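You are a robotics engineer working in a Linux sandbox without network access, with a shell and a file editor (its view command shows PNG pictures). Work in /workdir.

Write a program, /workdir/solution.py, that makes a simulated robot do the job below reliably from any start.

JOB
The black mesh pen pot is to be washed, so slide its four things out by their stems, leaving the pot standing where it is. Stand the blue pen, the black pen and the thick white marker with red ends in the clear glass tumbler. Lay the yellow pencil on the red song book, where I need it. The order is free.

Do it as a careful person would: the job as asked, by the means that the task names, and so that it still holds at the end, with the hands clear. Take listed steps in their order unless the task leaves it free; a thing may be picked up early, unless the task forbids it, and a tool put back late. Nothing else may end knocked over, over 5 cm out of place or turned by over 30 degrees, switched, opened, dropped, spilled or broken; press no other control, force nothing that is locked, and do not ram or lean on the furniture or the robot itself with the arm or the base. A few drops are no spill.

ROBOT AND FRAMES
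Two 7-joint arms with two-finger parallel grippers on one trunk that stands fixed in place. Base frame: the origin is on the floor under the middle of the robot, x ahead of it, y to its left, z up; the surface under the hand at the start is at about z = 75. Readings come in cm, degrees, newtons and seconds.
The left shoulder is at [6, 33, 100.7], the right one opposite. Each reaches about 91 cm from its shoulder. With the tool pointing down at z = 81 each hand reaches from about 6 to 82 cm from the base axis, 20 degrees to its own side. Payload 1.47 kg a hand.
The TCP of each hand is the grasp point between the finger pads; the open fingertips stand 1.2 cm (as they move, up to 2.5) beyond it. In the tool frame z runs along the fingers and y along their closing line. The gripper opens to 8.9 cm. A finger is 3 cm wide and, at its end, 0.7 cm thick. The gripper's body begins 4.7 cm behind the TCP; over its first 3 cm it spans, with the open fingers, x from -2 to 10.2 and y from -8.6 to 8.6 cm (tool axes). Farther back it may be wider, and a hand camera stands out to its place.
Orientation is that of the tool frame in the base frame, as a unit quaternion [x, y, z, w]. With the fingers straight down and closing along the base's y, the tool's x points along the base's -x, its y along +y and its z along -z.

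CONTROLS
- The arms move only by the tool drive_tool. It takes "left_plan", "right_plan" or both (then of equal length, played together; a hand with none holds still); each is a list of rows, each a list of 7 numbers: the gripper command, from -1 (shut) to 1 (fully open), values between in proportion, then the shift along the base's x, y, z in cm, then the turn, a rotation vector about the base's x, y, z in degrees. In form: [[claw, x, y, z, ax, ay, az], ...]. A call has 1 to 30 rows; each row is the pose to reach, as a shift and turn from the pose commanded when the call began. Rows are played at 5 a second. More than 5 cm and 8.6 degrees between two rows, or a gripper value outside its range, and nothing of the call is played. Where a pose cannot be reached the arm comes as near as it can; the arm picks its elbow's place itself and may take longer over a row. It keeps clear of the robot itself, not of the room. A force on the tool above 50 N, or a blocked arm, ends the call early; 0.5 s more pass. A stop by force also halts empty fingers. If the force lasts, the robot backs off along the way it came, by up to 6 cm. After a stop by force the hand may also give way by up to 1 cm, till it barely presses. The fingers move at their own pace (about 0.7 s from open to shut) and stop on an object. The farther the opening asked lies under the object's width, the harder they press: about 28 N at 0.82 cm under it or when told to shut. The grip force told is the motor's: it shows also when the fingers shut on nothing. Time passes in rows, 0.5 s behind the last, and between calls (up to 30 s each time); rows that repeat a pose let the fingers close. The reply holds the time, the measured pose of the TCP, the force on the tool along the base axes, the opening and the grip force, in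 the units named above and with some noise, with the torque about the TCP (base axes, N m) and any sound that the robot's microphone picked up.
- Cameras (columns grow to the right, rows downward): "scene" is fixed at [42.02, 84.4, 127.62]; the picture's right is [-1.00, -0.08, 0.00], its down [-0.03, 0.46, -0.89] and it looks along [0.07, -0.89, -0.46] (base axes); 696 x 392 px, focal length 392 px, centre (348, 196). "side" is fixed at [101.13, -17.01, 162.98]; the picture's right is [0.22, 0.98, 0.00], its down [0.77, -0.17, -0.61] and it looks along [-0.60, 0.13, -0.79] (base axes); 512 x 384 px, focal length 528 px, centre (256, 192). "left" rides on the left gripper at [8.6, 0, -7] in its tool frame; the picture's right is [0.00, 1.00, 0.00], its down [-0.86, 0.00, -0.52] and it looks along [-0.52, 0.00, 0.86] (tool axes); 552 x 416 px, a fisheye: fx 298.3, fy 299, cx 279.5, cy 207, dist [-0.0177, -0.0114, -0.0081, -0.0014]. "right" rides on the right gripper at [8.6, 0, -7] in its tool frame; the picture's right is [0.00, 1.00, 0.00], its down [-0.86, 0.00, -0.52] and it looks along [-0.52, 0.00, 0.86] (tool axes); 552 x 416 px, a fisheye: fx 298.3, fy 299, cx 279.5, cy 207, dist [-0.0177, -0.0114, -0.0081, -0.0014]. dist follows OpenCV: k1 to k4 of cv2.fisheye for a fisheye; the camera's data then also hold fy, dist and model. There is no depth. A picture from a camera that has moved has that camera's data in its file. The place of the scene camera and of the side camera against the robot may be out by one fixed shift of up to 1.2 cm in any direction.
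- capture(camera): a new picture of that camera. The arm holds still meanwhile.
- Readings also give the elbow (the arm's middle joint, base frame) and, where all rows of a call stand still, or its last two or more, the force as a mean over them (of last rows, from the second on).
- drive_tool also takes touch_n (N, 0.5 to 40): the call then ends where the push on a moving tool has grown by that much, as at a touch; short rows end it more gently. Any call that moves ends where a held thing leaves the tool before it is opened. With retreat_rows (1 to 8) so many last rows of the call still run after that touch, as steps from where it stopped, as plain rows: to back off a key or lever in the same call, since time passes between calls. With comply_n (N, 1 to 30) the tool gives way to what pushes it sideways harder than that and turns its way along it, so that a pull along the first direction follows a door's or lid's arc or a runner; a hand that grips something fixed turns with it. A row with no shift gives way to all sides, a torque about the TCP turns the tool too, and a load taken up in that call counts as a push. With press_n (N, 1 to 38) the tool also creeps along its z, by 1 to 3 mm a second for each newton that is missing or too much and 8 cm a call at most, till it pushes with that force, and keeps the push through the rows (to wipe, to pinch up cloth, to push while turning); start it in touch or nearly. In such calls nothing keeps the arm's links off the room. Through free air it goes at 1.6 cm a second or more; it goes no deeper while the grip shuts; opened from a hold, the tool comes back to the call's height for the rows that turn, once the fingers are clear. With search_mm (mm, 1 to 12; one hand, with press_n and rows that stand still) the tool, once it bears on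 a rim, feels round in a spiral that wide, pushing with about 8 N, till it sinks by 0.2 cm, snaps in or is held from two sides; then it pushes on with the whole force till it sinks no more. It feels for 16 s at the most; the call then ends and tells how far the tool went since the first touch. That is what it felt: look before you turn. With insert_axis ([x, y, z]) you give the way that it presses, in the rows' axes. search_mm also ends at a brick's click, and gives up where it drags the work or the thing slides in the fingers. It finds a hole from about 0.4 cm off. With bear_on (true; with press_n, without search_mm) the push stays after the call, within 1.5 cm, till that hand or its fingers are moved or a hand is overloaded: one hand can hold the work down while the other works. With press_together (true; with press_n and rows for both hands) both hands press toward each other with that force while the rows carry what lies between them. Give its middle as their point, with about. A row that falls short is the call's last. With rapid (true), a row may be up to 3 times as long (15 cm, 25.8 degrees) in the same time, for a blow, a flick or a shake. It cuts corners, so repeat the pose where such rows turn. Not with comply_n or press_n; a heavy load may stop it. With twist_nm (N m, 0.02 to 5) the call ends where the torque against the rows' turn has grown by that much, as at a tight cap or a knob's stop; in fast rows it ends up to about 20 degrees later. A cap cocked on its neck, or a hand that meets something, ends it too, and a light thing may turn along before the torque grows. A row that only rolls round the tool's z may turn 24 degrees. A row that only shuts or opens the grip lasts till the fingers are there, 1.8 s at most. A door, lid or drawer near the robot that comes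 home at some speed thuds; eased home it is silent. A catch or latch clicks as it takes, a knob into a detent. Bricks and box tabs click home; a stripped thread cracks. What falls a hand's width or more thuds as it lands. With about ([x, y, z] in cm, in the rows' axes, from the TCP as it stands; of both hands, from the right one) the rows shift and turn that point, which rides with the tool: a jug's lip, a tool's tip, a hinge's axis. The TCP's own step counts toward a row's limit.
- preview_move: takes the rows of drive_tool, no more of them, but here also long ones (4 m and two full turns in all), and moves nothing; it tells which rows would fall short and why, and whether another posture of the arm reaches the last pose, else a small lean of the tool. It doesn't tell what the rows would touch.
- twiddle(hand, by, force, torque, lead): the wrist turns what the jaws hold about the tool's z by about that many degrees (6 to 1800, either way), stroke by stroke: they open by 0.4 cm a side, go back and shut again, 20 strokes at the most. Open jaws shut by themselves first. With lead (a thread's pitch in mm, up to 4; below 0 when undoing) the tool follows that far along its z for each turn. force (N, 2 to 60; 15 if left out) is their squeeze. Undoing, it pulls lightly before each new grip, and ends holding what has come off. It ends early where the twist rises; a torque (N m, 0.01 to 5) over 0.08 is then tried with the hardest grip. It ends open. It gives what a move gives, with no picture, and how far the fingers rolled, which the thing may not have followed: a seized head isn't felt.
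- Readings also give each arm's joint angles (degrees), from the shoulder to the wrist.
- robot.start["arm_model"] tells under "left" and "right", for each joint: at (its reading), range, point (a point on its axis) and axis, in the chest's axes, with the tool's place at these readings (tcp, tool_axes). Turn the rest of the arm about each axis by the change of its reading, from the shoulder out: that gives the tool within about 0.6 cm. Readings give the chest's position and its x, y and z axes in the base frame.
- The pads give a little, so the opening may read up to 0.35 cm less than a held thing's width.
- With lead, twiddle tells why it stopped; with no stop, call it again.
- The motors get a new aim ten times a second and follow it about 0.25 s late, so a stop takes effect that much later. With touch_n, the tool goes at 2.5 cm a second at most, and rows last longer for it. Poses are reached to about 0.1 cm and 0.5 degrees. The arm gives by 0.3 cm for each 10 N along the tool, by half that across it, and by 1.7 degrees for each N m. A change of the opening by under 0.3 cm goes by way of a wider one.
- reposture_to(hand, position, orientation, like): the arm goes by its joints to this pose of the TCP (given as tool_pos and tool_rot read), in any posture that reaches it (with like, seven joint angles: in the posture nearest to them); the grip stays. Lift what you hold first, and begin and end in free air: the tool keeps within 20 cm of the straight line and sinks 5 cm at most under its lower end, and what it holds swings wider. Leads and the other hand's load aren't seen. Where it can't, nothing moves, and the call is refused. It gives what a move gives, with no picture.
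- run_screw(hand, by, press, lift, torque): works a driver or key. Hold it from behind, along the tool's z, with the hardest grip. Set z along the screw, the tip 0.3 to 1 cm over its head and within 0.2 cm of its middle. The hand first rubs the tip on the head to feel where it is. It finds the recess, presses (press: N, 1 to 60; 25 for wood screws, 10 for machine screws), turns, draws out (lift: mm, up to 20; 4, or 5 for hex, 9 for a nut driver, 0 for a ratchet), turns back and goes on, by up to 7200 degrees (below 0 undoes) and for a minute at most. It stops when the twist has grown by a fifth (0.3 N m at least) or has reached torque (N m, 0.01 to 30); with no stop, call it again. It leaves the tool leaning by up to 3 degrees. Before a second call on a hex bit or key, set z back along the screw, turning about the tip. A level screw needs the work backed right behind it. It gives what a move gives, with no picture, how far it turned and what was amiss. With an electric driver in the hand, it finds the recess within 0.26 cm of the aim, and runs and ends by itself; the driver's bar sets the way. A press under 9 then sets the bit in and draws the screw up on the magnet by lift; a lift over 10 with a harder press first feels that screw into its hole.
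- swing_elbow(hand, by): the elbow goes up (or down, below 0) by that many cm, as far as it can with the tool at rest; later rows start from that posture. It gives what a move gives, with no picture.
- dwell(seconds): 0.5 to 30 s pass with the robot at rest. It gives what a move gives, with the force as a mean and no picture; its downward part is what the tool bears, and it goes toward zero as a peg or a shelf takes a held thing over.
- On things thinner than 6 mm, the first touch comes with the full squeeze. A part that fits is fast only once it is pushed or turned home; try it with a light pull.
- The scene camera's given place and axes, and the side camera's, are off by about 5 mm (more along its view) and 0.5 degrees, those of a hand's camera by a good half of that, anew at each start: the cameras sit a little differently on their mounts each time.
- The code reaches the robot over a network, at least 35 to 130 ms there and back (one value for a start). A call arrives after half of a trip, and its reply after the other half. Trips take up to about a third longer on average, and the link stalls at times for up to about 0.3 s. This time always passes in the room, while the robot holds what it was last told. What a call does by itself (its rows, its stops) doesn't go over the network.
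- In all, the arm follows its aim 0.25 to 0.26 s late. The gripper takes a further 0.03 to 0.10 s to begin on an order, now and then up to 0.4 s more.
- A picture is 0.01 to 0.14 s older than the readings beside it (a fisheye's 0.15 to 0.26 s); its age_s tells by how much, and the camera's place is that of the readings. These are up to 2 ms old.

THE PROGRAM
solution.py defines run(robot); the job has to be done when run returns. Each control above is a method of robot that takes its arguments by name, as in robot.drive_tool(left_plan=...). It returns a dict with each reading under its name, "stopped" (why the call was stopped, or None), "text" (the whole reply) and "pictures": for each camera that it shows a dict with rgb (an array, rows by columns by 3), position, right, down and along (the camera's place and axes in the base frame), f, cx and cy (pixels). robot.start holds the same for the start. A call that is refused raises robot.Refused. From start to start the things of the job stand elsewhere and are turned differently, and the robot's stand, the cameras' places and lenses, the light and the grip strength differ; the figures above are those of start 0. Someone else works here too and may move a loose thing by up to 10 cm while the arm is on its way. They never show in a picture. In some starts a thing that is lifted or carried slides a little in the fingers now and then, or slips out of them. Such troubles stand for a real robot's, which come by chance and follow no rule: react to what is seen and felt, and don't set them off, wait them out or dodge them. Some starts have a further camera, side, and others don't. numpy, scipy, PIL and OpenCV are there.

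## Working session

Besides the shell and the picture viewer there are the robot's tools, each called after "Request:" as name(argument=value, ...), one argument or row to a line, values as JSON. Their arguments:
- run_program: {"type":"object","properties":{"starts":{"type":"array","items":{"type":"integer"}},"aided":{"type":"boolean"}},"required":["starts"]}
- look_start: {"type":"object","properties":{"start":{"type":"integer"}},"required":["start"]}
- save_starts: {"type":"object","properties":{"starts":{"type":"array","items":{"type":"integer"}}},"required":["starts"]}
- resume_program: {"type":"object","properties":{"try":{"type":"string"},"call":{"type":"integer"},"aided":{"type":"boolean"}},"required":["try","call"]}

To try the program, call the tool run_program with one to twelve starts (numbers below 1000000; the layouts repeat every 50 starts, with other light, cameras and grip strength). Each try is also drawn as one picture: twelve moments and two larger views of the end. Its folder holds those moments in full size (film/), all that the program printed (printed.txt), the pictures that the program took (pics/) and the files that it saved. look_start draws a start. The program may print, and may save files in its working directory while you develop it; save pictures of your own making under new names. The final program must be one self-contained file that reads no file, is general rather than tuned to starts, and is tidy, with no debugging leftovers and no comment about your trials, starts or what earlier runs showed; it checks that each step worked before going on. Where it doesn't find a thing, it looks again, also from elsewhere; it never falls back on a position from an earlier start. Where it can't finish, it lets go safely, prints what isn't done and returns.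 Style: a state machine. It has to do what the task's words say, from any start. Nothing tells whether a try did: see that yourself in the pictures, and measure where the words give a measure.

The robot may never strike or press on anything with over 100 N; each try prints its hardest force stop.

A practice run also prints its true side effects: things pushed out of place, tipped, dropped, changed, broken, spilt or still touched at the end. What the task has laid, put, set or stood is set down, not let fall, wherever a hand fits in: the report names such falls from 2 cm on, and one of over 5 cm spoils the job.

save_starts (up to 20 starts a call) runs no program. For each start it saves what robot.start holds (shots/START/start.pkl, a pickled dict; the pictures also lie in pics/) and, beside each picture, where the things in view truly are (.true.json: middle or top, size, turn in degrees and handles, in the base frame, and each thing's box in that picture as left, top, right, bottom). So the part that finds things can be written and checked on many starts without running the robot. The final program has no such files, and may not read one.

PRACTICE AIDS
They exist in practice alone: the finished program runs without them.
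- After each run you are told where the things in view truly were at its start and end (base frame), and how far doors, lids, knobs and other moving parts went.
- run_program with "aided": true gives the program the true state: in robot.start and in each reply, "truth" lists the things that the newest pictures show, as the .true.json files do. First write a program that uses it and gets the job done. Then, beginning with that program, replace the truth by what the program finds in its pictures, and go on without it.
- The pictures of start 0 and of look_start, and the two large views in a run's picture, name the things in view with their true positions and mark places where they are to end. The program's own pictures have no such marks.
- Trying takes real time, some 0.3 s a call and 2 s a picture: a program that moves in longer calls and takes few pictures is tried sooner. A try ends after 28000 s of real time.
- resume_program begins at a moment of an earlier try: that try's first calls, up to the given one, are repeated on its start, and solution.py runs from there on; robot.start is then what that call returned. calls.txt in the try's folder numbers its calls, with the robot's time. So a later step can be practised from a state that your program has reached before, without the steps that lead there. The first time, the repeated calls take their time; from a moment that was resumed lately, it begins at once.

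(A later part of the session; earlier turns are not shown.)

```bash
cd /workdir && cat src/a_base.py src/b_see.py
```

```text
"""Empty the pen pot: stand the three pens in the tumbler, lay the pencil on the song book.

The hand cameras look at each thing from several sides, and models of the rods (the pens and the
pencil), the cups (the pot and the tumbler) and the book are fitted to these pictures. The state
machine in Job takes one rod at a time, and sees or feels that each step worked before going on.

Lengths are in cm, angles in degrees and forces in newtons, all in the base frame unless a
name says otherwise. A pose is a pair: the TCP's place and the tool's axes as matrix columns.
"""
from collections import Counter
from dataclasses import dataclass, replace
from enum import Enum, auto
from functools import partial
from itertools import product

import cv2
import numpy as np
from scipy.optimize import least_squares
from scipy.spatial.transform import Rotation

DESK = 75.0
WORK_AREA = np.array([[28.0, -64.0], [84.0, 64.0]])
UP = np.array([0.0, 0.0, 1.0])
FINE = 0.125

TOOL_DOWN = np.diag([-1.0, 1.0, -1.0])
CAMERA_AT = np.array([8.6, 0.0, -7.0])
CAMERA_LOOKS = np.array([-0.517, 0.0, 0.856])
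CAMERA_PITCH = 58.9
MOUNT_ERROR = np.array([0.3, 0.3, 1.0, 0.3, 0.3, 0.3])
FULL_OPENING = 8.9

RANDOM = np.random.default_rng(0)


# ---------------------------------------------------------------- geometry

def unit(v):
    v = np.asarray(v, float)
    return v / (np.linalg.norm(v, axis=-1, keepdims=True) + 1e-12)


def heading(angle):
    """Level unit vectors at these angles from the base's x."""
    a = np.radians(angle)
    return np.stack([np.cos(a), np.sin(a), np.zeros_like(a)], -1)


def turn(vector):
    """Rotation matrices of rotation vectors."""
    vector = np.asarray(vector, float)
    flat = Rotation.from_rotvec(vector.reshape(-1, 3), degrees=True).as_matrix()
    return flat.reshape(vector.shape + (3,))


def turn_between(start, end):
    """Rotation vectors that take the first orientations to the second."""
    delta = end @ np.swapaxes(start, -1, -2)
    flat = Rotation.from_matrix(delta.reshape(-1, 3, 3)).as_rotvec(degrees=True)
    return flat.reshape(delta.shape[:-1])


def rotate(R, v):
    return (R @ np.asarray(v, float)[..., None])[..., 0]


def tool_axes(yaw, tilt):
    """The tool pointing down, tilted towards the heading yaw, with its camera behind it."""
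    return turn([0, 0, yaw]) @ turn([0, -tilt, 0]) @ TOOL_DOWN


def grid(low, high, step):
    """Points that fill a box, in an array shaped like the box."""
    ticks = [np.arange(a, b + 1e-6, step) for a, b in zip(low, high)]
    return np.stack(np.meshgrid(*ticks, indexing="ij"), -1)


def spheres(points, radius):
    """Rows of (x, y, z, radius)."""
    return np.column_stack([points, np.full(len(points), radius)])


def apart(a, b):
    """The distance between places, seen from above."""
    return np.linalg.norm(a[..., :2] - b[..., :2], axis=-1)


def ramp(value, zero, one):
    return np.clip((value - zero) / (one - zero), 0, 1)


def climb(score, start, spread, rounds=14, samples=90):
    """Maximise a vectorised score near a guess; gives the best vector and its score."""
    centre, spread = np.array(start, float), np.array(spread, float)
    best = centre
    for _ in range(rounds):
        trials = centre + RANDOM.normal(size=(samples, len(centre))) * spread
        trials[:2] = best, centre
        scores = score(trials)
        elite = trials[np.argsort(-scores)[:samples // 7]]
        spread = 0.4 * spread + 0.6 * np.sqrt(((elite - centre) ** 2).mean(0))
        best, centre = elite[0], elite.mean(0)
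    return best, float(scores.max())


# ---------------------------------------------------------------- the things

@dataclass(frozen=True)
class Kind:
    """A pen or pencil. Its bands are (from, to, colour), measured from its blunt end.

    Its gauge is the least and the most that the fingers read when they are shut on it.
    """
    name: str
    length: float
    radius: float
    gauge: tuple
    bands: tuple
    goal: str

    @property
    def main_band(self):
        return max(self.bands, key=lambda band: band[1] - band[0])


MARKER = Kind("marker", 13.5, 0.87, (1.4, 2.15), ((0, 0.6, "red"), (0.6, 8.8, "white"), (8.8, 12.8, "red")), "tumbler")
BLUE_PEN = Kind("blue pen", 14.2, 0.5, (0.85, 1.4), ((0.8, 9.1, "blue"), (9.1, 12.7, "black")), "tumbler")
BLACK_PEN = Kind("black pen", 14.2, 0.5, (0.85, 1.4), ((0.85, 12.7, "black"),), "tumbler")
PENCIL = Kind("pencil", 17.2, 0.38, (0.45, 0.9), ((2.1, 15.6, "yellow"),), "book")
KINDS = (MARKER, BLUE_PEN, PENCIL, BLACK_PEN)


@dataclass
class Rod:
    """Where a pen or pencil is: its blunt end, and the direction from there to its point."""
    kind: Kind
    end: np.ndarray
    axis: np.ndarray
    score: float = 0.0

    def at(self, distance):
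        return self.end + np.asarray(distance, float)[..., None] * self.axis

    @property
    def middle(self):
        return self.at(self.kind.length / 2)

    @property
    def ends(self):
        return self.at([0, self.kind.length])

    @property
    def foot(self):
        return min(self.ends, key=lambda point: point[2])

    @property
    def head(self):
        return max(self.ends, key=lambda point: point[2])

    def balls(self):
        """Spheres (x, y, z, radius) that fill the rod."""
        radius = self.kind.radius
        return spheres(self.at(np.linspace(radius / 2, self.kind.length - radius / 2, 24)), radius + 0.05)

    def in_tool(self, pose):
        return replace(self, end=(self.end - pose[0]) @ pose[1], axis=self.axis @ pose[1])

    def in_base(self, pose):
        return replace(self, end=pose[0] + pose[1] @ self.end, axis=pose[1] @ self.axis)


@dataclass
class Cup:
    """The pot or the tumbler: heights of its rim and inner floor, and its radii there."""
    name: str
    rim: float
    floor: float
    rim_radius: float
    floor_radius: float
    centre: np.ndarray = None

    def point(self, z):
        return np.array([*self.centre, z])

    def balls(self):
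        """Spheres (x, y, z, radius) that outline the wall."""
        rings = [self.point(self.rim - drop) + self.rim_radius * heading(np.arange(0, 360, step))
                 for drop, step in ((0.05, 9), (2, 20), (4.5, 20), (7, 20))]
        return spheres(np.vstack(rings), 0.18)

    def dark_parts(self):
        """Spheres that cover the rim and, of the pot, also the floor."""
        rim = self.point(self.rim) + self.rim_radius * heading(np.arange(0, 360, 3))
        if self.name != POT.name:
            return spheres(rim, 0.1)
        floor = grid([-4, -4, 0], [4, 4, 0], 0.4).reshape(-1, 3)
        floor = floor[np.linalg.norm(floor, axis=1) < self.floor_radius + 0.1]
        return spheres(np.vstack([rim, self.point(self.floor) + floor]), 0.24)

    def holds(self, rod):
        foot, head = rod.foot, rod.head
        return apart(foot, self.centre) < self.rim_radius and foot[2] < self.rim - 4 and head[2] > self.rim


POT = Cup("pot", DESK + 9.7, DESK + 0.35, 3.88, 3.7)
TUMBLER = Cup("tumbler", DESK + 9.2, DESK + 1.0, 3.87, 2.7)


@dataclass
class Book:
    """The song book; its yaw is the heading of its long side."""
    centre: np.ndarray
    yaw: float
    name = "book"
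    top = DESK + 1.4
    half_size = np.array([10.5, 7.75])

    def point(self, z):
        return np.array([*self.centre, z])

    def inset(self, points):
        """How far inside the cover's edges these points lie, seen from above."""
        local = (points[..., :2] - self.centre) @ turn([0, 0, self.yaw])[:2, :2]
        return (self.half_size - np.abs(local)).min(-1)

    def holds(self, rod):
        return (self.inset(rod.ends).min() > -1 and self.inset(rod.middle) > 2
                and rod.head[2] < self.top + 1.8)


# ---------------------------------------------------------------- the gripper's shape

def fingertip(opening):
    """How far beyond the TCP the fingertips stand; they ride on swinging links."""
    return np.sqrt(5.5 ** 2 - (opening / 2 - 0.9) ** 2) - 3.0


def gripper_boxes(opening, shut_to=None):
    """Low and high corners, in tool axes, of the boxes that fill the gripper's +y half.

    With shut_to they also fill the room that the fingers sweep while they shut so far.
    """
    outer = opening / 2
    inner = outer if shut_to is None else shut_to / 2
    tip = fingertip(opening)
    return np.array([
        [[-1.55, inner, tip - 2.1], [1.55, outer + 0.75, tip]],
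        [[-1.6, inner, tip - 4.2], [1.6, outer + 1.4, tip - 2.1]],
        [[-1.8, inner + 0.2, tip - 5.4], [1.8, outer + 2.6, tip - 4.2]],
        [[-1.8, min(inner + 0.2, 1.2), -8.0], [1.8, outer + 4.2, tip - 5.4]],
        [[-2.3, 0, -7.7], [2.3, 5.2, -4.7]],
        [[-4.0, 0, -26.0], [4.0, 5.6, -7.7]],
        [[-6.6, 0, -13.0], [-3.0, 3.8, -7.7]],
        [[6.6, 0, -11.0], [11.0, 2.2, -5.2]],
        [[3.0, 0, -14.0], [9.0, 1.2, -8.0]],
    ])


def box_edges(boxes):
    """Points along the edges of the gripper's boxes and of their mirror images, box by box."""
    parts = np.array(list(product(np.linspace(0, 1, 5), (0, 1), (0, 1))))
    points = boxes[:, :1] + parts * (boxes[:, 1:] - boxes[:, :1])
    return np.concatenate([points, points * [1, -1, 1]])


# ---------------------------------------------------------------- seeing

class View:
    """One picture of a hand camera, as maps of how well each pixel fits each colour."""

    def __init__(self, picture, mount, opening, held):
        """mount is the camera's shift and turn on its hand; calibrate() refines it in place."""
        self.picture, self.mount = picture, mount
        self.told_axes = np.column_stack([picture[key] for key in ("right", "down", "along")])
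        self.open = self._open_pixels(opening, held)
        self.light, self.warmth, self.maps = self._colour_maps()

    @property
    def position(self):
        return self.picture["position"] + self.told_axes @ self.mount[:3]

    @property
    def axes(self):
        return self.told_axes @ turn(self.mount[3:])

    def _pixels(self, local):
        """Fisheye projection of points in the camera's axes."""
        lens = self.picture
        x, y, z = np.moveaxis(local.astype(np.float32), -1, 0)
        off = np.hypot(x, y) + 1e-6
        angle = np.minimum(np.arctan2(off, z), 1.25)
        k1, k2, k3, k4 = map(float, lens["dist"])
        square = angle * angle
        scale = angle * (1 + square * (k1 + square * (k2 + square * (k3 + square * k4)))) / off
        return np.stack([lens["cx"] + lens["f"] * scale * x, lens["cy"] + lens["fy"] * scale * y], -1)

    def _open_pixels(self, opening, held):
        """1 where neither the gripper, a held rod nor the lens's border hides the room."""
        lens = self.picture
        mask = np.zeros(lens["rgb"].shape[:2], np.uint8)
        cv2.circle(mask, (int(lens["cx"]), int(lens["cy"])), int(0.95 * lens["f"]), 1, -1)
        axes = np.column_stack([[0, 1, 0], np.cross(CAMERA_LOOKS, [0, 1, 0]), CAMERA_LOOKS])
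        parts = list(box_edges(gripper_boxes(opening)[:5]))
        if held is not None:
            parts.append(np.vstack([held.ends + [0, side * held.kind.radius, 0] for side in (-1, 1)]))
        for part in parts:
            outline = cv2.convexHull(self._pixels((part - CAMERA_AT) @ axes).astype(np.int32))
            cv2.fillConvexPoly(mask, outline, 0)
        return cv2.erode(mask, np.ones((9, 9)), borderValue=0).astype(np.float32)

    def _colour_maps(self):
        """The lightness, the warmth and the map of each colour.

        All are judged against the desk's wood, which takes out the light and the camera's cast.
        """
        rgb = cv2.GaussianBlur(self.picture["rgb"].astype(np.float32), (0, 0), 0.7)
        log_red, log_green, log_blue = np.moveaxis(np.log(rgb + 5), -1, 0)
        warm, cool = log_red - log_green, log_blue - log_green
        wood = (self.open > 0) & (np.abs(warm - 0.42) < 0.2) & (np.abs(cool + 0.62) < 0.3)
        if wood.sum() < 2000:
            wood = self.open > 0
        warm, cool = warm - np.median(warm[wood]), cool - np.median(cool[wood])
        light = np.log(rgb @ np.float32([0.3, 0.59, 0.11]) + 5)
        light -= np.percentile(light[wood], 35)
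        grey = cool - warm
        red, blue = ramp(warm, 0.25, 0.55), ramp(grey, 0.8, 1.25)
        yellow = ramp(-cool, 0.3, 0.75) * ramp(warm, 0.15, 0.05)
        white = ramp(grey, 0.25, 0.5) * ramp(grey, 1.2, 0.95) * ramp(light, -0.05, 0.35)
        plain = (1 - red) * (1 - blue) * (1 - yellow)
        maps = {
            "red": red,
            "yellow": yellow,
            "blue": blue,
            "white": white,
            "black": ramp(grey - light, 0.4, 1.15) * plain,
            "grey": ramp(grey, 0.25, 0.55),
            "wood": ramp(grey, 0.55, 0.35) * ramp(light, -1.0, -0.7) * plain,
            "plain": plain * (1 - white),
        }
        return light, -grey, {name: (values * self.open).astype(np.float32) for name, values in maps.items()}

    def thin(self, colour):
        """The map of a colour without its broad patches."""
        disc = cv2.getStructuringElement(cv2.MORPH_ELLIPSE, (41, 41) if colour == "white" else (25, 25))
        return cv2.morphologyEx(self.maps[colour], cv2.MORPH_TOPHAT, disc)

    def discount(self, balls, colours=("black", "plain")):
        """Take the pixels that these spheres cover out of the evidence for these colours."""
        local = (balls[:, :3] - self.position) @ self.axes
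        sizes = self.picture["f"] * balls[:, 3] / np.linalg.norm(local, axis=1)
        keep = np.ones_like(self.open)
        for pixel, size in zip(np.rint(self._pixels(local)).astype(int).tolist(), sizes):
            cv2.circle(keep, pixel, int(size + 1), 0, -1)
        for colour in colours:
            self.maps[colour] *= keep

    def sample(self, images, points):
        """The values of up to four images where these points show, along a last axis."""
        pixels = self._pixels((points - self.position) @ self.axes).reshape(-1, 2)
        count = len(pixels)
        pixels = np.resize(pixels, (count // 1024 + 1, 1024, 2)).astype(np.float32)
        values = cv2.remap(np.dstack(images), pixels, None, cv2.INTER_LINEAR)
        return values.reshape(-1, len(images))[:count].reshape(points.shape[:-1] + (len(images),))


def mean_seen(views, image_of, points, least=1.0):
    """The mean of a map at these points, over the views that show them."""
    total = sum(view.sample([image_of(view), view.open], points) for view in views)
    return total[..., 0] / np.maximum(total[..., 1], least)


def rim_scores(view, cup, points):
    """For each point of a fine grid as a cup's centre: how much of its rim is seen, and could be.

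    The pot's rim is a colourless line on the warm wood, the tumbler's a thin dark one.
    """
    image, gap = (view.warmth, 0.45) if cup.name == POT.name else (view.light, 0.3)
    values, shows = np.moveaxis(view.sample([image, view.open], points), -1, 0)
    reach = int((cup.rim_radius + gap) / FINE) + 2
    values, shows = np.pad(values, reach), np.pad(cv2.erode(shows.copy(), np.ones((7, 7))), reach)
    rows, columns = points.shape[:2]

    def shifted(image, offset):
        row, column = reach + np.rint(offset[:2] / FINE).astype(int)
        return image[row:row + rows, column:column + columns]

    found, shown = 0.0, 0.0
    arcs = heading(np.arange(0, 360, 3.6)).reshape(-1, 5, 3)
    for arc in arcs:
        inside, on, outside = (sum(shifted(values, spoke * (cup.rim_radius + off)) for spoke in arc) / len(arc)
                               for off in (-gap, 0, gap))
        line = ramp(np.minimum(inside, outside) - on, 0.04, 0.17)
        visible = shifted(shows, arc[2] * cup.rim_radius)
        found = found + visible * (line + cv2.dilate(line, np.ones((3, 3)))) / 2
        shown = shown + visible
    return np.array([found, shown]) / len(arcs)


def level_grid(near, reach, z, step):
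    """A level grid round a point, or over the whole work area."""
    low, high = WORK_AREA if near is None else (near[:2] - reach, near[:2] + reach)
    return grid([*low, z], [*high, z], step)[:, :, 0]


def peak(scores, points):
    """The place and the value of the highest score on a grid."""
    best = np.unravel_index(scores.argmax(), scores.shape)
    return points[best][:2].copy(), scores[best]


def rim_near(view, cup, reach):
    """The best rim within reach of a cup's noted place: centre, radius, score and visible share.

    The radius is as it shows: the camera may sit nearer or farther on its mount than told.
    """
    points = level_grid(cup.centre, reach + cup.rim_radius + 0.9, cup.rim, FINE)
    near = apart(points, cup.centre) < reach
    radii, peaks = cup.rim_radius + np.linspace(-0.35, 0.35, 11), []
    for radius in radii:
        found, shown = rim_scores(view, replace(cup, rim_radius=radius), points)
        peaks.append(peak(cv2.GaussianBlur(found / (shown + 0.2), (0, 0), 0.7) * near, points))
    centres, scores = map(np.array, zip(*peaks))
    weights = np.maximum(scores - 0.85 * scores.max(), 1e-9)
    weights /= weights.sum()
    return weights @ centres, weights @ radii, scores.max(), shown[near].mean()


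def find_cup(views, cup, near=None, not_at=()):
    """Find a cup by its rim; the pot's floor is a grey disc, while the tumbler's shows the wood."""
    points = level_grid(near, 17, cup.rim, FINE)
    rims = [rim_scores(view, cup, points) for view in views]
    slack = np.ones((5, 5) if near is not None else (9, 9))
    found = sum((rim[0] + 2 * cv2.dilate(rim[0], slack)) / 3 for rim in rims)
    scores = found / (sum(rim[1] for rim in rims) + 0.4)
    points[..., 2] = cup.floor
    grey = mean_seen(views, lambda view: view.maps["grey"], points)
    radius = np.linalg.norm(grid([-5, -5], [5, 5], FINE), axis=-1)
    floor, around = (cv2.filter2D(grey, -1, part / part.sum(), borderType=cv2.BORDER_CONSTANT)
                     for part in (radius < 3.7, (radius > 4.2) & (radius < 5)))
    scores *= ramp(floor - around, 0.1, 0.4) if cup.name == POT.name else ramp(floor - around, 0.55, 0.35)
    wood = cv2.blur(mean_seen(views, lambda view: view.maps["wood"], points), (141, 141))
    scores *= ramp(wood, 0.25, 0.45)
    for place in not_at:
        scores[apart(points, place) < 6] = 0
    if near is not None:
        scores[apart(points, near) > 12] = 0
    centre, score = peak(scores, points)
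    trace('cup', cup.name, len(views), centre, 'score %.2f floor %.2f wood %.2f second %.2f' % (score, (floor - around).ravel()[scores.argmax()], wood.ravel()[scores.argmax()], scores[np.linalg.norm(points[..., :2] - centre, axis=-1) > 4].max()))
    return replace(cup, centre=centre) if score > 0.2 else None


def rim_sighting(views, cup):
    """Rays to points all round a rim, or None if fewer than three views show it.

    Gives arrays of the camera's told places and axes, of the rays in the camera's axes, and of
    the rim points' offsets from the point on the floor under the cup's centre.
    """
    rays, spokes = [], heading([0, 90, 180, 270])
    for view in views:
        centre, radius, score, _ = rim_near(view, cup, 1.5)
        if score > 0.3:
            points = np.array([*centre, cup.rim]) + radius * spokes
            for ray, spoke in zip((points - view.position) @ view.axes, spokes):
                rays.append((view.picture["position"], view.told_axes, ray, cup.rim_radius * spoke + cup.rim * UP))
    return [np.array(column) for column in zip(*rays)] if len(rays) >= 3 * len(spokes) else None


def rim_centres(mount, places, axes, rays, offsets):
    """Where each ray of a sighting puts the cup's centre, if the camera is mounted so."""
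    places, ways = places + axes @ mount[:3] - offsets, rotate(axes @ turn(mount[3:]), rays)
    return (places - ways * places[:, 2:] / ways[:, 2:])[:, :2]


def calibrate(mount, sightings):
    """Refine a camera's mount in place, so that the rays of each sighting agree on one centre."""
    def misses(trial):
        centres = [rim_centres(trial, *sighting) for sighting in sightings]
        return np.concatenate([trial / MOUNT_ERROR] + [(c - c.mean(0)).ravel() / 0.1 for c in centres])

    mount[:] = least_squares(misses, np.zeros(6), loss="soft_l1", f_scale=2.0).x


def cover_weights(book, points):
    """Weights that add up to 1 for a red cover on a desk that is not red."""
    inset = book.inset(points)
    weights = (inset > 0) * np.where(inset < 2.5, 1.0, 0.2) - 1.0 * ((inset <= 0) & (inset > -2.5))
    return weights / np.abs(weights).sum()


def redness(views, points):
    """1 where the views show red and -1 where they show wood; glare and other things give 0."""
    return mean_seen(views, lambda view: view.maps["red"] - view.maps["wood"], points)


def find_book(views, near=None):
    """Find the red rectangle of the book's cover."""
    points, offsets = level_grid(near, 30, Book.top, 0.5), grid([-17, -17], [17, 17], 0.5)
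    red = redness(views, points)
    fits = []
    for yaw in range(0, 180, 4):
        weights = cover_weights(Book(np.zeros(2), yaw), offsets)
        centre, score = peak(cv2.filter2D(red, -1, weights, borderType=cv2.BORDER_CONSTANT), points)
        fits.append((score, Book(centre, yaw)))
    score, book = max(fits, key=lambda fit: fit[0])
    trace('book', len(views), book, 'score %.2f' % score)
    return book if score > 0.3 else None


def still_there(view, thing):
    """Whether a view shows a cup or the book in its noted place; None if it cannot tell."""
    if thing.name == Book.name:
        points = level_grid(thing.centre, 17, Book.top, 0.5)
        weights, red = cover_weights(thing, points), redness([view], points)
        shown = np.abs(weights * red).sum()
        trace('   there? book %.2f shown %.2f' % ((weights * red).sum() / (shown + 1e-6), shown))
        return None if shown < 0.3 else bool((weights * red).sum() > 0.4 * shown)
    *_, score, shown = rim_near(view, thing, 1.0)
    steep = unit(view.position - thing.point(thing.rim))[2] > 0.45
    trace('   there? %s %.2f shown %.2f' % (thing.name, score, shown), steep)
    return bool(score > 0.29) if shown > 0.35 and steep else None


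def rod_scores(views, kind, ends, axes):
    """How well the views show a bar with this kind's bands and width at each trial place."""
    stations = np.arange(-1.4, kind.length + 1.5, 0.4)
    colours = sorted({band[2] for band in kind.bands})
    wanted = np.zeros((len(stations), len(colours)))
    for start, stop, colour in kind.bands:
        wanted[(stations >= start) & (stations < stop), colours.index(colour)] = 1
    unwanted = np.outer(wanted.sum(1) == 0, [colour == kind.main_band[2] for colour in colours])
    flank = kind.radius + 0.3
    across = np.array([-flank, -0.6 * kind.radius, 0, 0.6 * kind.radius, flank])
    bulge = np.array([0, 0.8, 1, 0.8, 0]) * kind.radius
    spine = ends[:, None] + stations[:, None] * axes[:, None]
    total = 0.0
    for view in views:
        side = np.cross(axes, unit(view.position - spine[:, len(stations) // 2]))
        broadside, side = np.linalg.norm(side, axis=1), unit(side)
        lanes = across[:, None] * side[:, None] + bulge[:, None] * np.cross(side, axes)[:, None]
        telling = view.maps["plain"] if colours == ["black"] else view.open
        seen = view.sample([view.maps[colour] for colour in colours] + [telling],
                           spine[:, :, None] + lanes[:, None])
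        visible = seen[:, :, 1:4, -1:].min(2)
        beside = seen[:, :, ::4, :-1]
        bar = seen[:, :, 1:4, :-1].mean(2) - 0.8 * beside.max(2) - 0.2 * beside.min(2)
        evidence = ((bar - 0.2) * wanted - np.maximum(bar, 0) * unwanted) * visible
        total = total + evidence.sum((1, 2)) * ramp(broadside, 0.1, 0.6)
    return total / wanted.sum() / len(views)


def fit_rod(views, guess, spread, penalty):
    """Refine a rod's place; penalty(ends, axes) weighs against unlikely places."""
    kind = guess.kind
    across = unit(np.cross(guess.axis, [0.6, 0.7, 0.2]))
    frame = np.array([across, np.cross(guess.axis, across), guess.axis])

    def places(x):
        axes = unit(guess.axis + x[:, 3:] @ frame[:2] / 5)
        return guess.at(5) + x[:, :3] @ frame - 5 * axes, axes

    def score(x):
        return rod_scores(views, kind, *places(x)) - penalty(*places(x))

    best, value = climb(score, np.zeros(5), spread * np.array([1, 1, 2.5, 1, 1]))
    ends, axes = places(best[None])
    return Rod(kind, ends[0], axes[0], value)


def find_rod(views, kind, low, high, penalty):
    """The best fit of a rod inside a box: lines through the voxels of its colour, refined."""
    step = 0.4
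    start, stop, colour = kind.main_band
    voxels = grid(low, high, step)
    evidence = mean_seen(views, lambda view: view.thin(colour), voxels, least=min(len(views), 2.0))
    order = np.argsort(-evidence, axis=None)[:900]
    seeds = voxels.reshape(-1, 3)[order]
    chance = evidence.ravel()[order].astype(float) ** 4 + 1e-9
    first, second = seeds[RANDOM.choice(len(seeds), (2, 40000), p=chance / chance.sum())]
    span = np.linalg.norm(second - first, axis=1)
    usable = np.flatnonzero((span > 2) & (span < stop - start))[:12000]
    if not len(usable):
        return None
    axes = unit(second[usable] - first[usable])
    lead = start + RANDOM.random(len(usable)) * (stop - start - span[usable])
    ends = first[usable] - lead[:, None] * axes
    points = ends[:, None] + np.linspace(start, stop, 14)[:, None] * axes[:, None]
    cells = np.rint((points - low) / step).astype(int) + 1
    cells = np.clip(cells, 0, np.array(evidence.shape) + 1)
    rough = np.pad(evidence, 1)[tuple(np.moveaxis(cells, -1, 0))].mean(1) - penalty(ends, axes)
    keep = np.argsort(-rough)[:500]
    ends, axes = ends[keep], axes[keep]
    scores = rod_scores(views, kind, ends, axes) - penalty(ends, axes)
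    fits = []
    for _ in range(3):
        best = scores.argmax()
        fits.append(fit_rod(views, Rod(kind, ends[best], axes[best]), 0.2, penalty))
        alike = (np.linalg.norm(ends - ends[best], axis=1) < 2) & (axes @ axes[best] > 0.97)
        scores[alike] = -9
    return max(fits, key=lambda rod: rod.score)


def standing_in(cup, kind):
    """A penalty for the places of a rod that does not stand on this cup's floor."""
    def penalty(ends, axes):
        feet = ends + kind.length * axes * (axes[:, 2:] < 0)
        rise = (cup.rim - feet[:, 2:]) / np.maximum(np.abs(axes[:, 2:]), 0.3)
        at_rim = feet + rise * axes * np.sign(axes[:, 2:])
        outside = (np.maximum(apart(feet, cup.centre) - cup.floor_radius, 0)
                   + np.maximum(apart(at_rim, cup.centre) - cup.rim_radius, 0))
        return 0.05 * np.abs(feet[:, 2] - cup.floor) + 0.1 * outside
    return penalty


def lying_about(kind, book):
    """A penalty for the places of a rod that does not rest on the desk or the book.

    It is mild for a raised end: a fallen rod may lean on something, or have landed upright.
    """
    def penalty(ends, axes):
        points = ends[:, None] + np.linspace(0, kind.length, 7)[:, None] * axes[:, None]
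        underside, inset = points[..., 2] - kind.radius * (1 - axes[:, 2:] ** 2), book.inset(points)
        sunk = (np.where(inset > 1, Book.top, DESK) - underside).max(1)
        afloat = (underside - np.where(inset > -1, Book.top, DESK)).min(1)
        astray = np.maximum(sunk, 0) + np.maximum(afloat, 0)
        raised = underside.max(1) - underside.min(1)
        outside = np.abs(points[..., :2] - np.clip(points[..., :2], *WORK_AREA)).max((1, 2))
        return (np.interp(astray, (0, 0.4, 1.8, 12), (0, 0.06, 0.07, 1.1))
                + 0.015 * np.minimum(raised, 5) + 0.1 * outside)
    return penalty


def find_others(views, book, cups):
    """Spheres over what is neither the desk's wood nor a thing of the job.

    The first set covers all of it, small things too; the second stands for the bulk of broad things.
    """
    points = level_grid(None, 0, DESK, 0.5)
    wood, shown = np.moveaxis([view.sample([view.maps["wood"], view.open], points) for view in views], -1, 0)
    elsewhere = (book.inset(points) < -2) & np.all([apart(points, cup.centre) > 8 for cup in cups], axis=0)
    elsewhere &= shown.max(0) > 0.5
    marked = [cv2.dilate(np.uint8(other), np.ones((5, 5))) for other in (shown - wood > 0.5) | (shown < 0.5)]
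    marked = elsewhere & np.all(marked, axis=0)
    broad = cv2.erode(np.uint8(elsewhere & (wood.max(0) < 0.5)), np.ones((7, 7)))
    bases = points[::4, ::4][broad[::4, ::4] > 0]
    return (spheres(points[::2, ::2][marked[::2, ::2]], 0.8),
            spheres(np.vstack([bases + 2 * UP, bases + 6 * UP]), 2.5))
```

```bash
cd /workdir && cat src/c_move.py
```

```text
# ---------------------------------------------------------------- the arms

class Arm:
    """An arm's kinematics, for judging which poses it reaches with its elbow up."""

    LOW = np.array([-100, -60, -175, 39, -130, 14, -168])
    HIGH = np.array([130, 100, 175, 165, 130, 135, 168])

    def __init__(self, start, side):
        model = start["arm_model"][side]
        chest, frame = np.array(start["chest position"]), np.array(start["chest axes"])
        self.mirror = 1.0 if side == "right" else -1.0
        self.at = np.array(model["at"])
        self.points = np.array(model["point"]) @ frame + chest
        self.axes = unit(np.array(model["axis"]) @ frame)
        self.tcp = np.array(model["tcp"]) @ frame + chest
        self.tool = Rotation.from_matrix((np.array(model["tool_axes"]) @ frame).T).as_matrix()

    def bearing(self, points):
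        """The heading of points as seen from the shoulder."""
        offset = points - self.points[0]
        return np.degrees(np.arctan2(offset[..., 1], offset[..., 0]))

    def forward(self, joints):
        """Tool places, tool axes and Jacobians for rows of joint angles."""
        count = len(joints)
        R, shift = np.tile(np.eye(3), (count, 1, 1)), np.zeros((count, 3))
        axes, points = np.empty((2, count, 7, 3))
        for i in range(7):
            axes[:, i], points[:, i] = R @ self.axes[i], R @ self.points[i] + shift
            R = R @ turn((joints[:, i, None] - self.at[i]) * self.axes[i])
            shift = points[:, i] - R @ self.points[i]
        tcp = R @ self.tcp + shift
        linear = np.radians(np.cross(axes, tcp[:, None] - points))
        return tcp, R @ self.tool, np.concatenate([linear, axes / 3], 2).transpose(0, 2, 1)

    def solve(self, p, R, seed=None):
        """Joint angles for poses, and by how many degrees each keeps inside the easy range."""
        if seed is None:
            joints = np.tile([0.0, 10, 0, 90, 0, 80, 0], (len(p), 1))
            joints[:, 0] = self.mirror * self.bearing(p - 25 * R[:, :, 2])
            _, now, jacobian = self.forward(joints)
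            joints[:, 6] = 3 * (turn_between(now, R) * jacobian[:, 3:, 6]).sum(1)
        else:
            joints = np.array(np.broadcast_to(seed, (len(p), 7)))
        for _ in range(25):
            place, now, jacobian = self.forward(joints)
            error = np.concatenate([p - place, turn_between(now, R) / 3], 1)
            jacobian[:, :, 2] = 0
            back = jacobian.transpose(0, 2, 1)
            step = rotate(back, np.linalg.solve(jacobian @ back + 1e-3 * np.eye(6), error[..., None])[..., 0])
            joints += step / np.maximum(1, np.abs(step).max(1, keepdims=True) / 20)
            if np.abs(step).max() < 0.05:
                break
        if seed is None:
            joints[:, 6] = (joints[:, 6] + 180) % 360 - 180
        margin = np.minimum(joints - self.LOW, self.HIGH - joints).min(1)
        return joints, np.where(np.abs(error).max(1) < 0.3, margin, -99.0)


class Hand:
    """One arm with its gripper and camera, and their latest readings."""

    def __init__(self, robot, side):
        self.robot, self.side = robot, side
        self.arm = Arm(robot.start, side)
        self.mount = np.zeros(6)
        self.sightings = []
        self.asked_opening = FULL_OPENING
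        self.held = self.dropped_at = None
        self.parked = False
        self.read(robot.start)

    def read(self, reply):
        """Take in a reply's readings; fingers that have shut on nothing have lost their rod."""
        rotation = Rotation.from_quat(reply[self.side + "_tool_rot"]).as_matrix()
        self.pose = np.array(reply[self.side + "_tool_pos"]), rotation
        self.joints = np.array(reply[self.side + "_joint angles"])
        self.opening = reply[self.side + "_gripper_width"]
        self.stopped = reply["stopped"]
        if self.held is not None and self.opening < 0.6 * self.held.kind.radius:
            self.dropped_at, self.held = self.held.in_base(self.pose).middle, None

    def command(self, control, **arguments):
        """Call one of the robot's controls; true unless it was refused or stopped early."""
        try:
            self.read(getattr(self.robot, control)(**arguments))
        except self.robot.Refused as refusal:
            self.stopped = f"refused: {refusal}"
        return not self.stopped

    def play(self, rows, **options):
        claw = 2 * self.asked_opening / FULL_OPENING - 1
        plan = [[claw, *map(float, row)] for row in rows]
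        return self.command("drive_tool", **{self.side + "_plan": plan}, **options)

    def upright_joints(self):
        """The joint angles that give the present pose with the elbow up."""
        joints = self.arm.solve(self.pose[0][None], self.pose[1][None])[0][0]
        joints[6] += 360 * np.round((self.joints[6] - joints[6]) / 360)
        return joints

    def drive(self, way, step=3.0, settle=0, **options):
        """Go through these poses in straight lines; true if the tool arrived at the last."""
        poses, last = [], self.pose
        for pose in way:
            shift, twist = pose[0] - last[0], turn_between(last[1], pose[1])
            count = int(np.ceil(max(np.linalg.norm(shift) / step, np.linalg.norm(twist) / 8.0, 1)))
            poses += [(last[0] + shift * part, turn(twist * part) @ last[1])
                      for part in np.arange(1, count + 1) / count]
            last = pose
        poses += [last] * settle
        self.parked = False
        for first in range(0, len(poses), 30):
            batch = poses[first:first + 30]
            rows = [[*(p - self.pose[0]), *turn_between(self.pose[1], R)] for p, R in batch]
            if not (self.play(rows, **options) and self.is_at(batch[-1])):
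                trace('   drive ended', self.stopped, self.pose[0], 'goal', last[0], self.joints)
                return False
        return True

    def is_at(self, pose):
        return (np.linalg.norm(pose[0] - self.pose[0]) < 0.7
                and np.linalg.norm(turn_between(self.pose[1], pose[1])) < 3)

    def shift(self, vector, **options):
        return self.drive([(self.pose[0] + vector, self.pose[1])], **options)

    def rise_to(self, height):
        if self.pose[0][2] < height - 1:
            self.shift((height - self.pose[0][2]) * UP, step=2.0)

    def grip(self, opening):
        """Open or shut the fingers where the tool stands."""
        self.asked_opening = opening
        self.play(np.zeros((3, 6)))

    def raise_elbow(self):
        if abs(self.joints[2]) > 25:
            self.command("swing_elbow", hand=self.side, by=15)

    def still_holds(self):
        """Whether the fingers still have a stem between them."""
        return self.held is not None

    def look(self):
        picture = self.robot.capture(camera=self.side)["pictures"][self.side]
        return View(picture, self.mount, self.opening, self.held)

    def measure_cup(self, views, cup):
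        """Calibrate the camera on these views of a cup, and give the cup with its refined centre."""
        sighting = rim_sighting(views, cup)
        if sighting is None:
            return cup
        self.sightings.append(sighting)
        calibrate(self.mount, self.sightings)
        trace('   mount', self.side, len(sighting[1])//4, self.mount, 'centre', np.median(rim_centres(self.mount, *sighting), axis=0), 'spread', rim_centres(self.mount, *sighting).std(0))
        return replace(cup, centre=np.median(rim_centres(self.mount, *sighting), axis=0))


# ---------------------------------------------------------------- planning

class World:
    """What the robot knows of the desk.

    A rod's home is the name of what it stands in or lies on, or None while that is not known.
    """

    def __init__(self):
        self.pot = self.tumbler = self.book = None
        self.marks = self.clutter = np.zeros((0, 4))
        self.homes = dict.fromkeys(KINDS, POT.name)
        self.rods = {}

    @property
    def cups(self):
        return [cup for cup in (self.pot, self.tumbler) if cup]

    def holder(self, rod):
        """The cup or the book that holds a rod, or None."""
        return next((thing for thing in (*self.cups, self.book) if thing and thing.holds(rod)), None)

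    def note(self, thing):
        """Note where a cup or the book is; what it holds has moved along with it."""
        before = getattr(self, thing.name)
        for kind, rod in self.rods.items():
            if before and self.homes[kind] == thing.name:
                rod.end = rod.end + [*(thing.centre - before.centre), 0]
        setattr(self, thing.name, thing)

    def note_rod(self, rod):
        holder = self.holder(rod)
        self.rods[rod.kind], self.homes[rod.kind] = rod, holder.name if holder else "desk"

    def forget(self, kind):
        self.rods.pop(kind, None)
        self.homes[kind] = None

    def obstacles(self, around, without=None):
        """The spheres near these points that stand for everything but the given kind of rod."""
        things = self.cups + [rod for kind, rod in self.rods.items() if kind is not without]
        balls = np.vstack([thing.balls() for thing in things] + [self.clutter])
        near = ((balls[:, :3] > around.min(0) - 24) & (balls[:, :3] < around.max(0) + 24)).all(1)
        return np.vstack([balls[near], [0, 0, 0, 0]])

    def ground(self, points):
        if self.book is None:
            return np.full(points.shape[:-1], DESK)
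        return np.where(self.book.inset(points) > -0.3, Book.top, DESK)

    def headroom(self, p, R, boxes):
        """How far the gripper stays above the desk and the book in each pose."""
        edges = p[:, None] + box_edges(boxes).reshape(-1, 3) @ R.transpose(0, 2, 1)
        return (edges[..., 2] - self.ground(edges)).min(1)


def gripper_gap(p, R, boxes, balls):
    """The least distance between the gripper's boxes and the spheres in each pose; overlap is negative."""
    x, y, z = np.moveaxis(((balls[:, :3] - p[:, None]) @ R).astype(np.float32), -1, 0)
    gaps = np.inf
    for low, high in boxes.astype(np.float32):
        out = [np.maximum(a - v, v - b) for v, a, b in zip((x, np.abs(y), z), low, high)]
        depth = np.minimum(np.maximum.reduce(out), 0)
        gaps = np.minimum(gaps, np.sqrt(sum(np.maximum(v, 0) ** 2 for v in out)) + depth)
    return (gaps - balls[:, 3]).min(1)


def rod_gap(kind, ends, axes, balls):
    """The least distance between a rod and the spheres for each of its places."""
    offsets = balls[:, :3] - ends[:, None]
    along = np.clip(rotate(offsets, axes), kind.radius / 2, kind.length - kind.radius / 2)
    distances = np.linalg.norm(offsets - along[..., None] * axes[:, None], axis=-1)
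    return (distances - balls[:, 3]).min(1) - kind.radius


def free_room(hand, world, p, R):
    """The least distance of the gripper, and of what it holds, from everything else."""
    boxes = gripper_boxes(max(hand.opening, hand.asked_opening))
    balls = world.obstacles(p)
    room = np.minimum(gripper_gap(p, R, boxes, balls), world.headroom(p, R, boxes))
    if hand.held is not None:
        kind, ends, axes = hand.held.kind, p + R @ hand.held.end, R @ hand.held.axis
        lowest = np.minimum(ends[:, 2], ends[:, 2] + kind.length * axes[:, 2])
        room = np.min([room, rod_gap(kind, ends, axes, balls), lowest - Book.top], axis=0)
    return room


def plan_route(hand, world, pose, joints):
    """Poses that lead straight to a goal, turning as the joints would and rising over what is between."""
    start, (here, facing) = hand.upright_joints(), hand.pose
    step, wanted = (3.0, 2.0) if hand.held is None else (2.6, 3.0)
    part = np.linspace(0, 1, 400)[:, None]
    progress, detour = ramp(part, 0.06, 0.94), ramp(np.minimum(part, 1 - part), 0, 0.14)
    seeds = start + progress * (joints - start)
    p, R = here + progress * (pose[0] - here), hand.arm.forward(seeds)[1]
    R[0], R[-1] = facing, pose[1]
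    twists = np.linalg.norm(turn_between(R[:-1], R[1:]), axis=1)
    end_rooms = free_room(hand, world, p[[0, -1]], R[[0, -1]])
    inward = -heading(hand.arm.bearing(p))
    best_spare, best = -np.inf, None
    for rise, pull in sorted(product((0, 2, 4, 7, 11, 16), (0, 5, 10)), key=sum):
        lift = np.maximum(min(here[2], pose[0][2]) + rise - p[:, 2:], 0)
        way = p + detour * (lift * UP + pull * inward)
        effort = np.cumsum(np.append(0, np.maximum(np.linalg.norm(np.diff(way, axis=0), axis=1) / step, twists / 7)))
        rows = np.searchsorted(effort, np.linspace(0, effort[-1], int(effort[-1]) + 2))[1:].clip(0, len(way) - 1)
        rows[-1] = len(way) - 1
        from_ends = np.linalg.norm(way[rows, None] - p[[0, -1]], axis=-1)
        room = free_room(hand, world, way[rows], R[rows])
        spare = (room - np.minimum(wanted, (0.85 * end_rooms + 0.15 * from_ends).min(1))).min()
        if spare > best_spare and room.min() > 0.2 and hand.arm.solve(way[rows], R[rows], seeds[rows])[1].min() > -9:
            best_spare, best = spare, list(zip(way[rows], R[rows]))
        if best_spare >= 0:
            break
    trace('   route', best and len(best), 'rise', rise, pull, 'spare %.1f' % best_spare, pose[0], joints.round())
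    return best


def plan_view(hand, world, target, bearing, pitch, distance):
    """A free and reachable pose that looks at the target about so, and its joint angles."""
    options = list(product((0, 4, 8, 13), (0, -9, 9, -17), (0, 12, -12)))
    options.sort(key=lambda o: o[0] / 4 + abs(o[1]) / 9 + abs(o[2]) / 11)
    R = np.array([tool_axes(bearing + swing, CAMERA_PITCH - pitch - dip) for _, dip, swing in options])
    back = distance + np.array([option[0] for option in options])
    p = target - rotate(R, back[:, None] * CAMERA_LOOKS + CAMERA_AT)
    joints, margin = hand.arm.solve(p, R)
    fit = np.flatnonzero((margin > 0) & (free_room(hand, world, p, R) > 2.5))
    return ((p[fit[0]], R[fit[0]]), joints[fit[0]]) if len(fit) else None


def tool_about(direction, roll, slant):
    """Tool axes whose fingers shut across a rod, rolled round it and slanted from its direction."""
    level = np.cross(UP, direction)
    level = unit(np.where(np.linalg.norm(level, axis=-1, keepdims=True) < 1e-3, [0, 1, 0], level))
    closing = rotate(turn(roll[:, None] * direction), level)
    along = rotate(turn(-slant[:, None] * closing), direction)
    return np.stack([np.cross(closing, along), closing, along], -1)


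@dataclass
class Move:
    """A planned grasp or set-down: the pose at the thing, and the free pose to come from."""
    pose: tuple
    ready: tuple
    joints: np.ndarray
    opening: float
    score: float
    lift: np.ndarray = None


def best_reachable(arm, p, R, shifts, scores, count=1, coming_from=None):
    """The best trials whose poses are reached both in place and at each shift from it.

    Gives their indices, their scores, and their joint angles at each shift. Given joint angles
    to come from, trials that are quickly reached from there are preferred.
    """
    picks = np.argsort(-scores)[:1500]
    picks = picks[np.isfinite(scores[picks])]
    if not len(picks):
        return []
    joints, margin = arm.solve(p[picks], R[picks])
    shifted, margins = zip(*(arm.solve((p + shift)[picks], R[picks], joints) for shift in shifts))
    margin = np.min([margin, *margins], axis=0)
    total = scores[picks] + 0.05 * np.minimum(margin, 20)
    if coming_from is not None:
        total -= 0.012 * np.linalg.norm(joints - coming_from, axis=1)
    order = [i for i in np.argsort(-total) if margin[i] > -5][:count]
    return [(picks[i], total[i], *(angles[i] for angles in shifted)) for i in order]


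def grasp_trials(rod, standing):
    """Rows of (from which end, roll, slant, distance from that end, place across the pads)."""
    if standing:
        ends, rolls = [float(rod.axis[2] > 0)], range(0, 360, 15)
        if rod.kind.goal == "book":
            return product(ends, rolls, (-60, 45, 55, 65, 75), (1.0, 1.7, 2.5, 3.5, 4.5, 5.5), (-0.5, 0, 0.5))
        slants, distances = (-30, -15, 0, 12, 24, 36, 50, 65, 80), (0.5, 0.8, 1.1, 1.5, 2.0, 2.5)
        return product(ends, rolls, slants, distances, (-1.1, -0.55, 0, 0.55, 1.1))
    distances = (2, 3.5, 5, 7, 8.5) if rod.kind.goal == "book" else (1.6, 2.4, 3.2, 4.0, 4.8)
    slants = [sign * slant for sign in (-1, 1) for slant in (36, 47, 58, 66, 74, 82, 90)]
    return product((0, 1), (0, 180), slants, distances, [0])


def pad_hold(rod, p, R):
    """How much of a rod's stem lies well between the pads in each pose."""
    stem, tip = rod.at(np.arange(0.8, rod.kind.length - 1.5, 0.1)), fingertip(2 * rod.kind.radius)
    x, _, z = np.moveaxis((stem - p[:, None]) @ R, -1, 0)
    return 0.1 * (ramp(np.abs(x), 1.7, 0.7) * ramp(z, tip, tip - 0.5) * (z > tip - 4)).sum(1)


def plan_grasp(hand, world, rod, goal):
    """The grasp with most room round the fingers and most stem between them, or None.

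    Only grasps from which this hand can go on to set the rod down at the goal are considered.
    """
    kind = rod.kind
    cup = next((cup for cup in world.cups if cup.holds(rod)), None)
    standing = abs(rod.axis[2]) > 0.6
    flipped, roll, slant, distance, across = np.array(list(grasp_trials(rod, standing)), float).T
    direction = rod.axis * (1 - 2 * flipped[:, None])
    R = tool_about(direction, roll, slant)
    held_at = rod.at(flipped * kind.length) + distance[:, None] * direction
    p = held_at - rotate(R, np.outer(across, [1, 0, 0]) + [0, 0, 1.5 if kind.goal == "book" else 1.0])
    width = 2 * kind.radius
    if not standing:
        sunk = np.maximum(0.08 - world.headroom(p, R, gripper_boxes(width)), 0)
        p -= (sunk / np.maximum(-R[:, 2, 2], 0.3))[:, None] * R[:, :, 2]

    balls, approach = world.obstacles(p, without=kind), -6.0 * R[:, :, 2]
    openings = (width + 2.0, width + 1.2)
    rooms = [np.min([gripper_gap(p, R, gripper_boxes(opening, width), balls),
                     gripper_gap(p + approach / 2, R, gripper_boxes(opening), balls),
                     gripper_gap(p + approach, R, gripper_boxes(opening), balls),
                     np.full(len(p), (opening - width) / 2)], axis=0) for opening in openings]
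    room, hold = np.max(rooms, axis=0), pad_hold(rod, p, R)
    best_slant = 90 if not standing else 65 if kind.goal == "book" else 15
    scores = (np.interp(room, (-0.15, 0.08, 0.12, 0.6, 1.0), (-2.5, -1.7, 0.3, 1.9, 2.6))
              + np.interp(hold, (0, 0.4, 1.1, 2.3), (0, 3.5, 6.0, 7.4)) + 0.25 * np.minimum(distance, 4)
              - 0.02 * np.abs(np.abs(slant) - best_slant) - 0.6 * (slant < 0) - 0.5 * flipped)
    unfit = ((room < -0.15) | (hold < 0.03) | (R[:, 2, 2] > -0.1)
             | (gripper_gap(p, R, gripper_boxes(width)[3:], rod.balls()) < 0)
             | (world.headroom(p, R, gripper_boxes(openings[0])) < 0.03))
    scores[unfit] = -np.inf

    rise = cup.rim + 4.0 - rod.foot[2] if cup else 12.0
    lifts = [rise * UP]
    if cup:
        lifts.insert(0, rise * rod.axis / rod.axis[2])
    for lift in lifts:
        moves = []
        for i, score, joints, lifted in best_reachable(hand.arm, p, R, (approach, lift), scores, count=14):
            then = plan_set_down(hand.arm, lifted, world, rod.in_tool((p[i], R[i])), goal)
            if then:
                opening = openings[int(rooms[1][i] > rooms[0][i] + 0.1)]
                ready = p[i] + approach[i], R[i]
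                moves.append(Move((p[i], R[i]), ready, joints, opening, score + 0.7 * then.score, lift))
                moves[-1].text = ('grasp', kind.name, hand.side, 'roll %d slant %d dist %.1f across %.1f hold %.2f room %.2f' % (roll[i], slant[i], distance[i], across[i], hold[i], room[i]), p[i], R[i][:, 2], joints.round(), '->', then.joints.round())  #dev
        if moves:
            trace(*max(moves, key=lambda move: move.score).text)
            return max(moves, key=lambda move: move.score)
    trace('no grasp', kind.name, hand.side, 'best', scores.max(), room.max())
    return None


def leaning_places(cup, kind):
    """Feet and downward directions for a rod that leans outward, just short of the cup's rim."""
    bearing, inset = np.array(list(product(range(0, 360, 15), (0.65, 1.4, 2.2)))).T
    outward = heading(bearing)
    feet = cup.point(cup.floor) + (cup.floor_radius - kind.radius - inset)[:, None] * outward
    at_rim = cup.point(cup.rim) + (cup.rim_radius - kind.radius - 0.5) * outward
    return feet, unit(feet - at_rim), -0.4 * inset


def lying_places(book, kind):
    """Far ends and directions for a rod across the middle of the book, dipping to that end."""
    skew, flip = np.array(list(product(range(-50, 51, 10), (0, 180)))).T
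    direction = unit(heading(book.yaw + skew + flip) - 0.04 * UP)
    far_ends = book.point(book.top + kind.radius) + direction * [1, 1, 0] * kind.length / 2
    return far_ends, direction, -0.015 * np.abs(skew)


def plan_set_down(arm, coming_from, world, held, goal):
    """How to lower a rod, given in tool axes, into a cup or onto the book; or None."""
    kind, on_book = held.kind, isinstance(goal, Book)
    tips = held.ends
    near, far = tips[np.argsort(np.linalg.norm(tips, axis=1))]
    pointing = unit(far - near)
    feet, directions, liking = lying_places(goal, kind) if on_book else leaning_places(goal, kind)

    others = [rod for other, rod in world.rods.items() if other is not kind]
    rod_balls = np.vstack([rod.balls() for rod in others] + [[0, 0, 0, 0]])
    fit = np.min([rod_gap(kind, feet + rise * UP, -directions, rod_balls) for rise in range(0, 14, 2)], axis=0)
    liking = liking + 3.0 * np.minimum(fit, 1.0) - 0.4 * np.clip(fit - 1.0, 0, 2) * (not on_book)
    places = np.argsort(-liking)[:24]
    rolls = (0.0, 180.0) if on_book else np.arange(0.0, 360, 15)
    place, roll = np.repeat(places, len(rolls)), np.tile(rolls, len(places))
    across = unit([0, 1, 0] - pointing[1] * pointing)
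    in_tool = np.column_stack([np.cross(across, pointing), across, pointing])
    R = tool_about(directions[place], roll, np.zeros(len(roll))) @ in_tool.T
    p = feet[place] - R @ far

    opening = 2 * kind.radius + 1.6
    boxes, balls = gripper_boxes(opening, 0), world.obstacles(p, without=kind)
    p += np.maximum(-world.headroom(p, R, boxes[:1]), 0)[:, None] * UP
    room = np.min([gripper_gap(p + shift, R, boxes, balls) for shift in (0, 3 * UP, -4 * R[:, :, 2])], axis=0)
    scores = liking[place] + 2.0 * np.minimum(room, 1.2)
    scores[(room < 0.1) | (R[:, 2, 2] > 0.1) | (world.headroom(p, R, boxes[3:]) < 1)] = -np.inf
    hover = (12.0 if on_book else goal.rim - goal.floor + 4.0) * UP
    best = best_reachable(arm, p, R, (hover,), scores, coming_from=coming_from)
    if not best:
        return None
    i, score, joints = best[0]
    return Move((p[i], R[i]), (p[i] + hover, R[i]), joints, opening, score)
```

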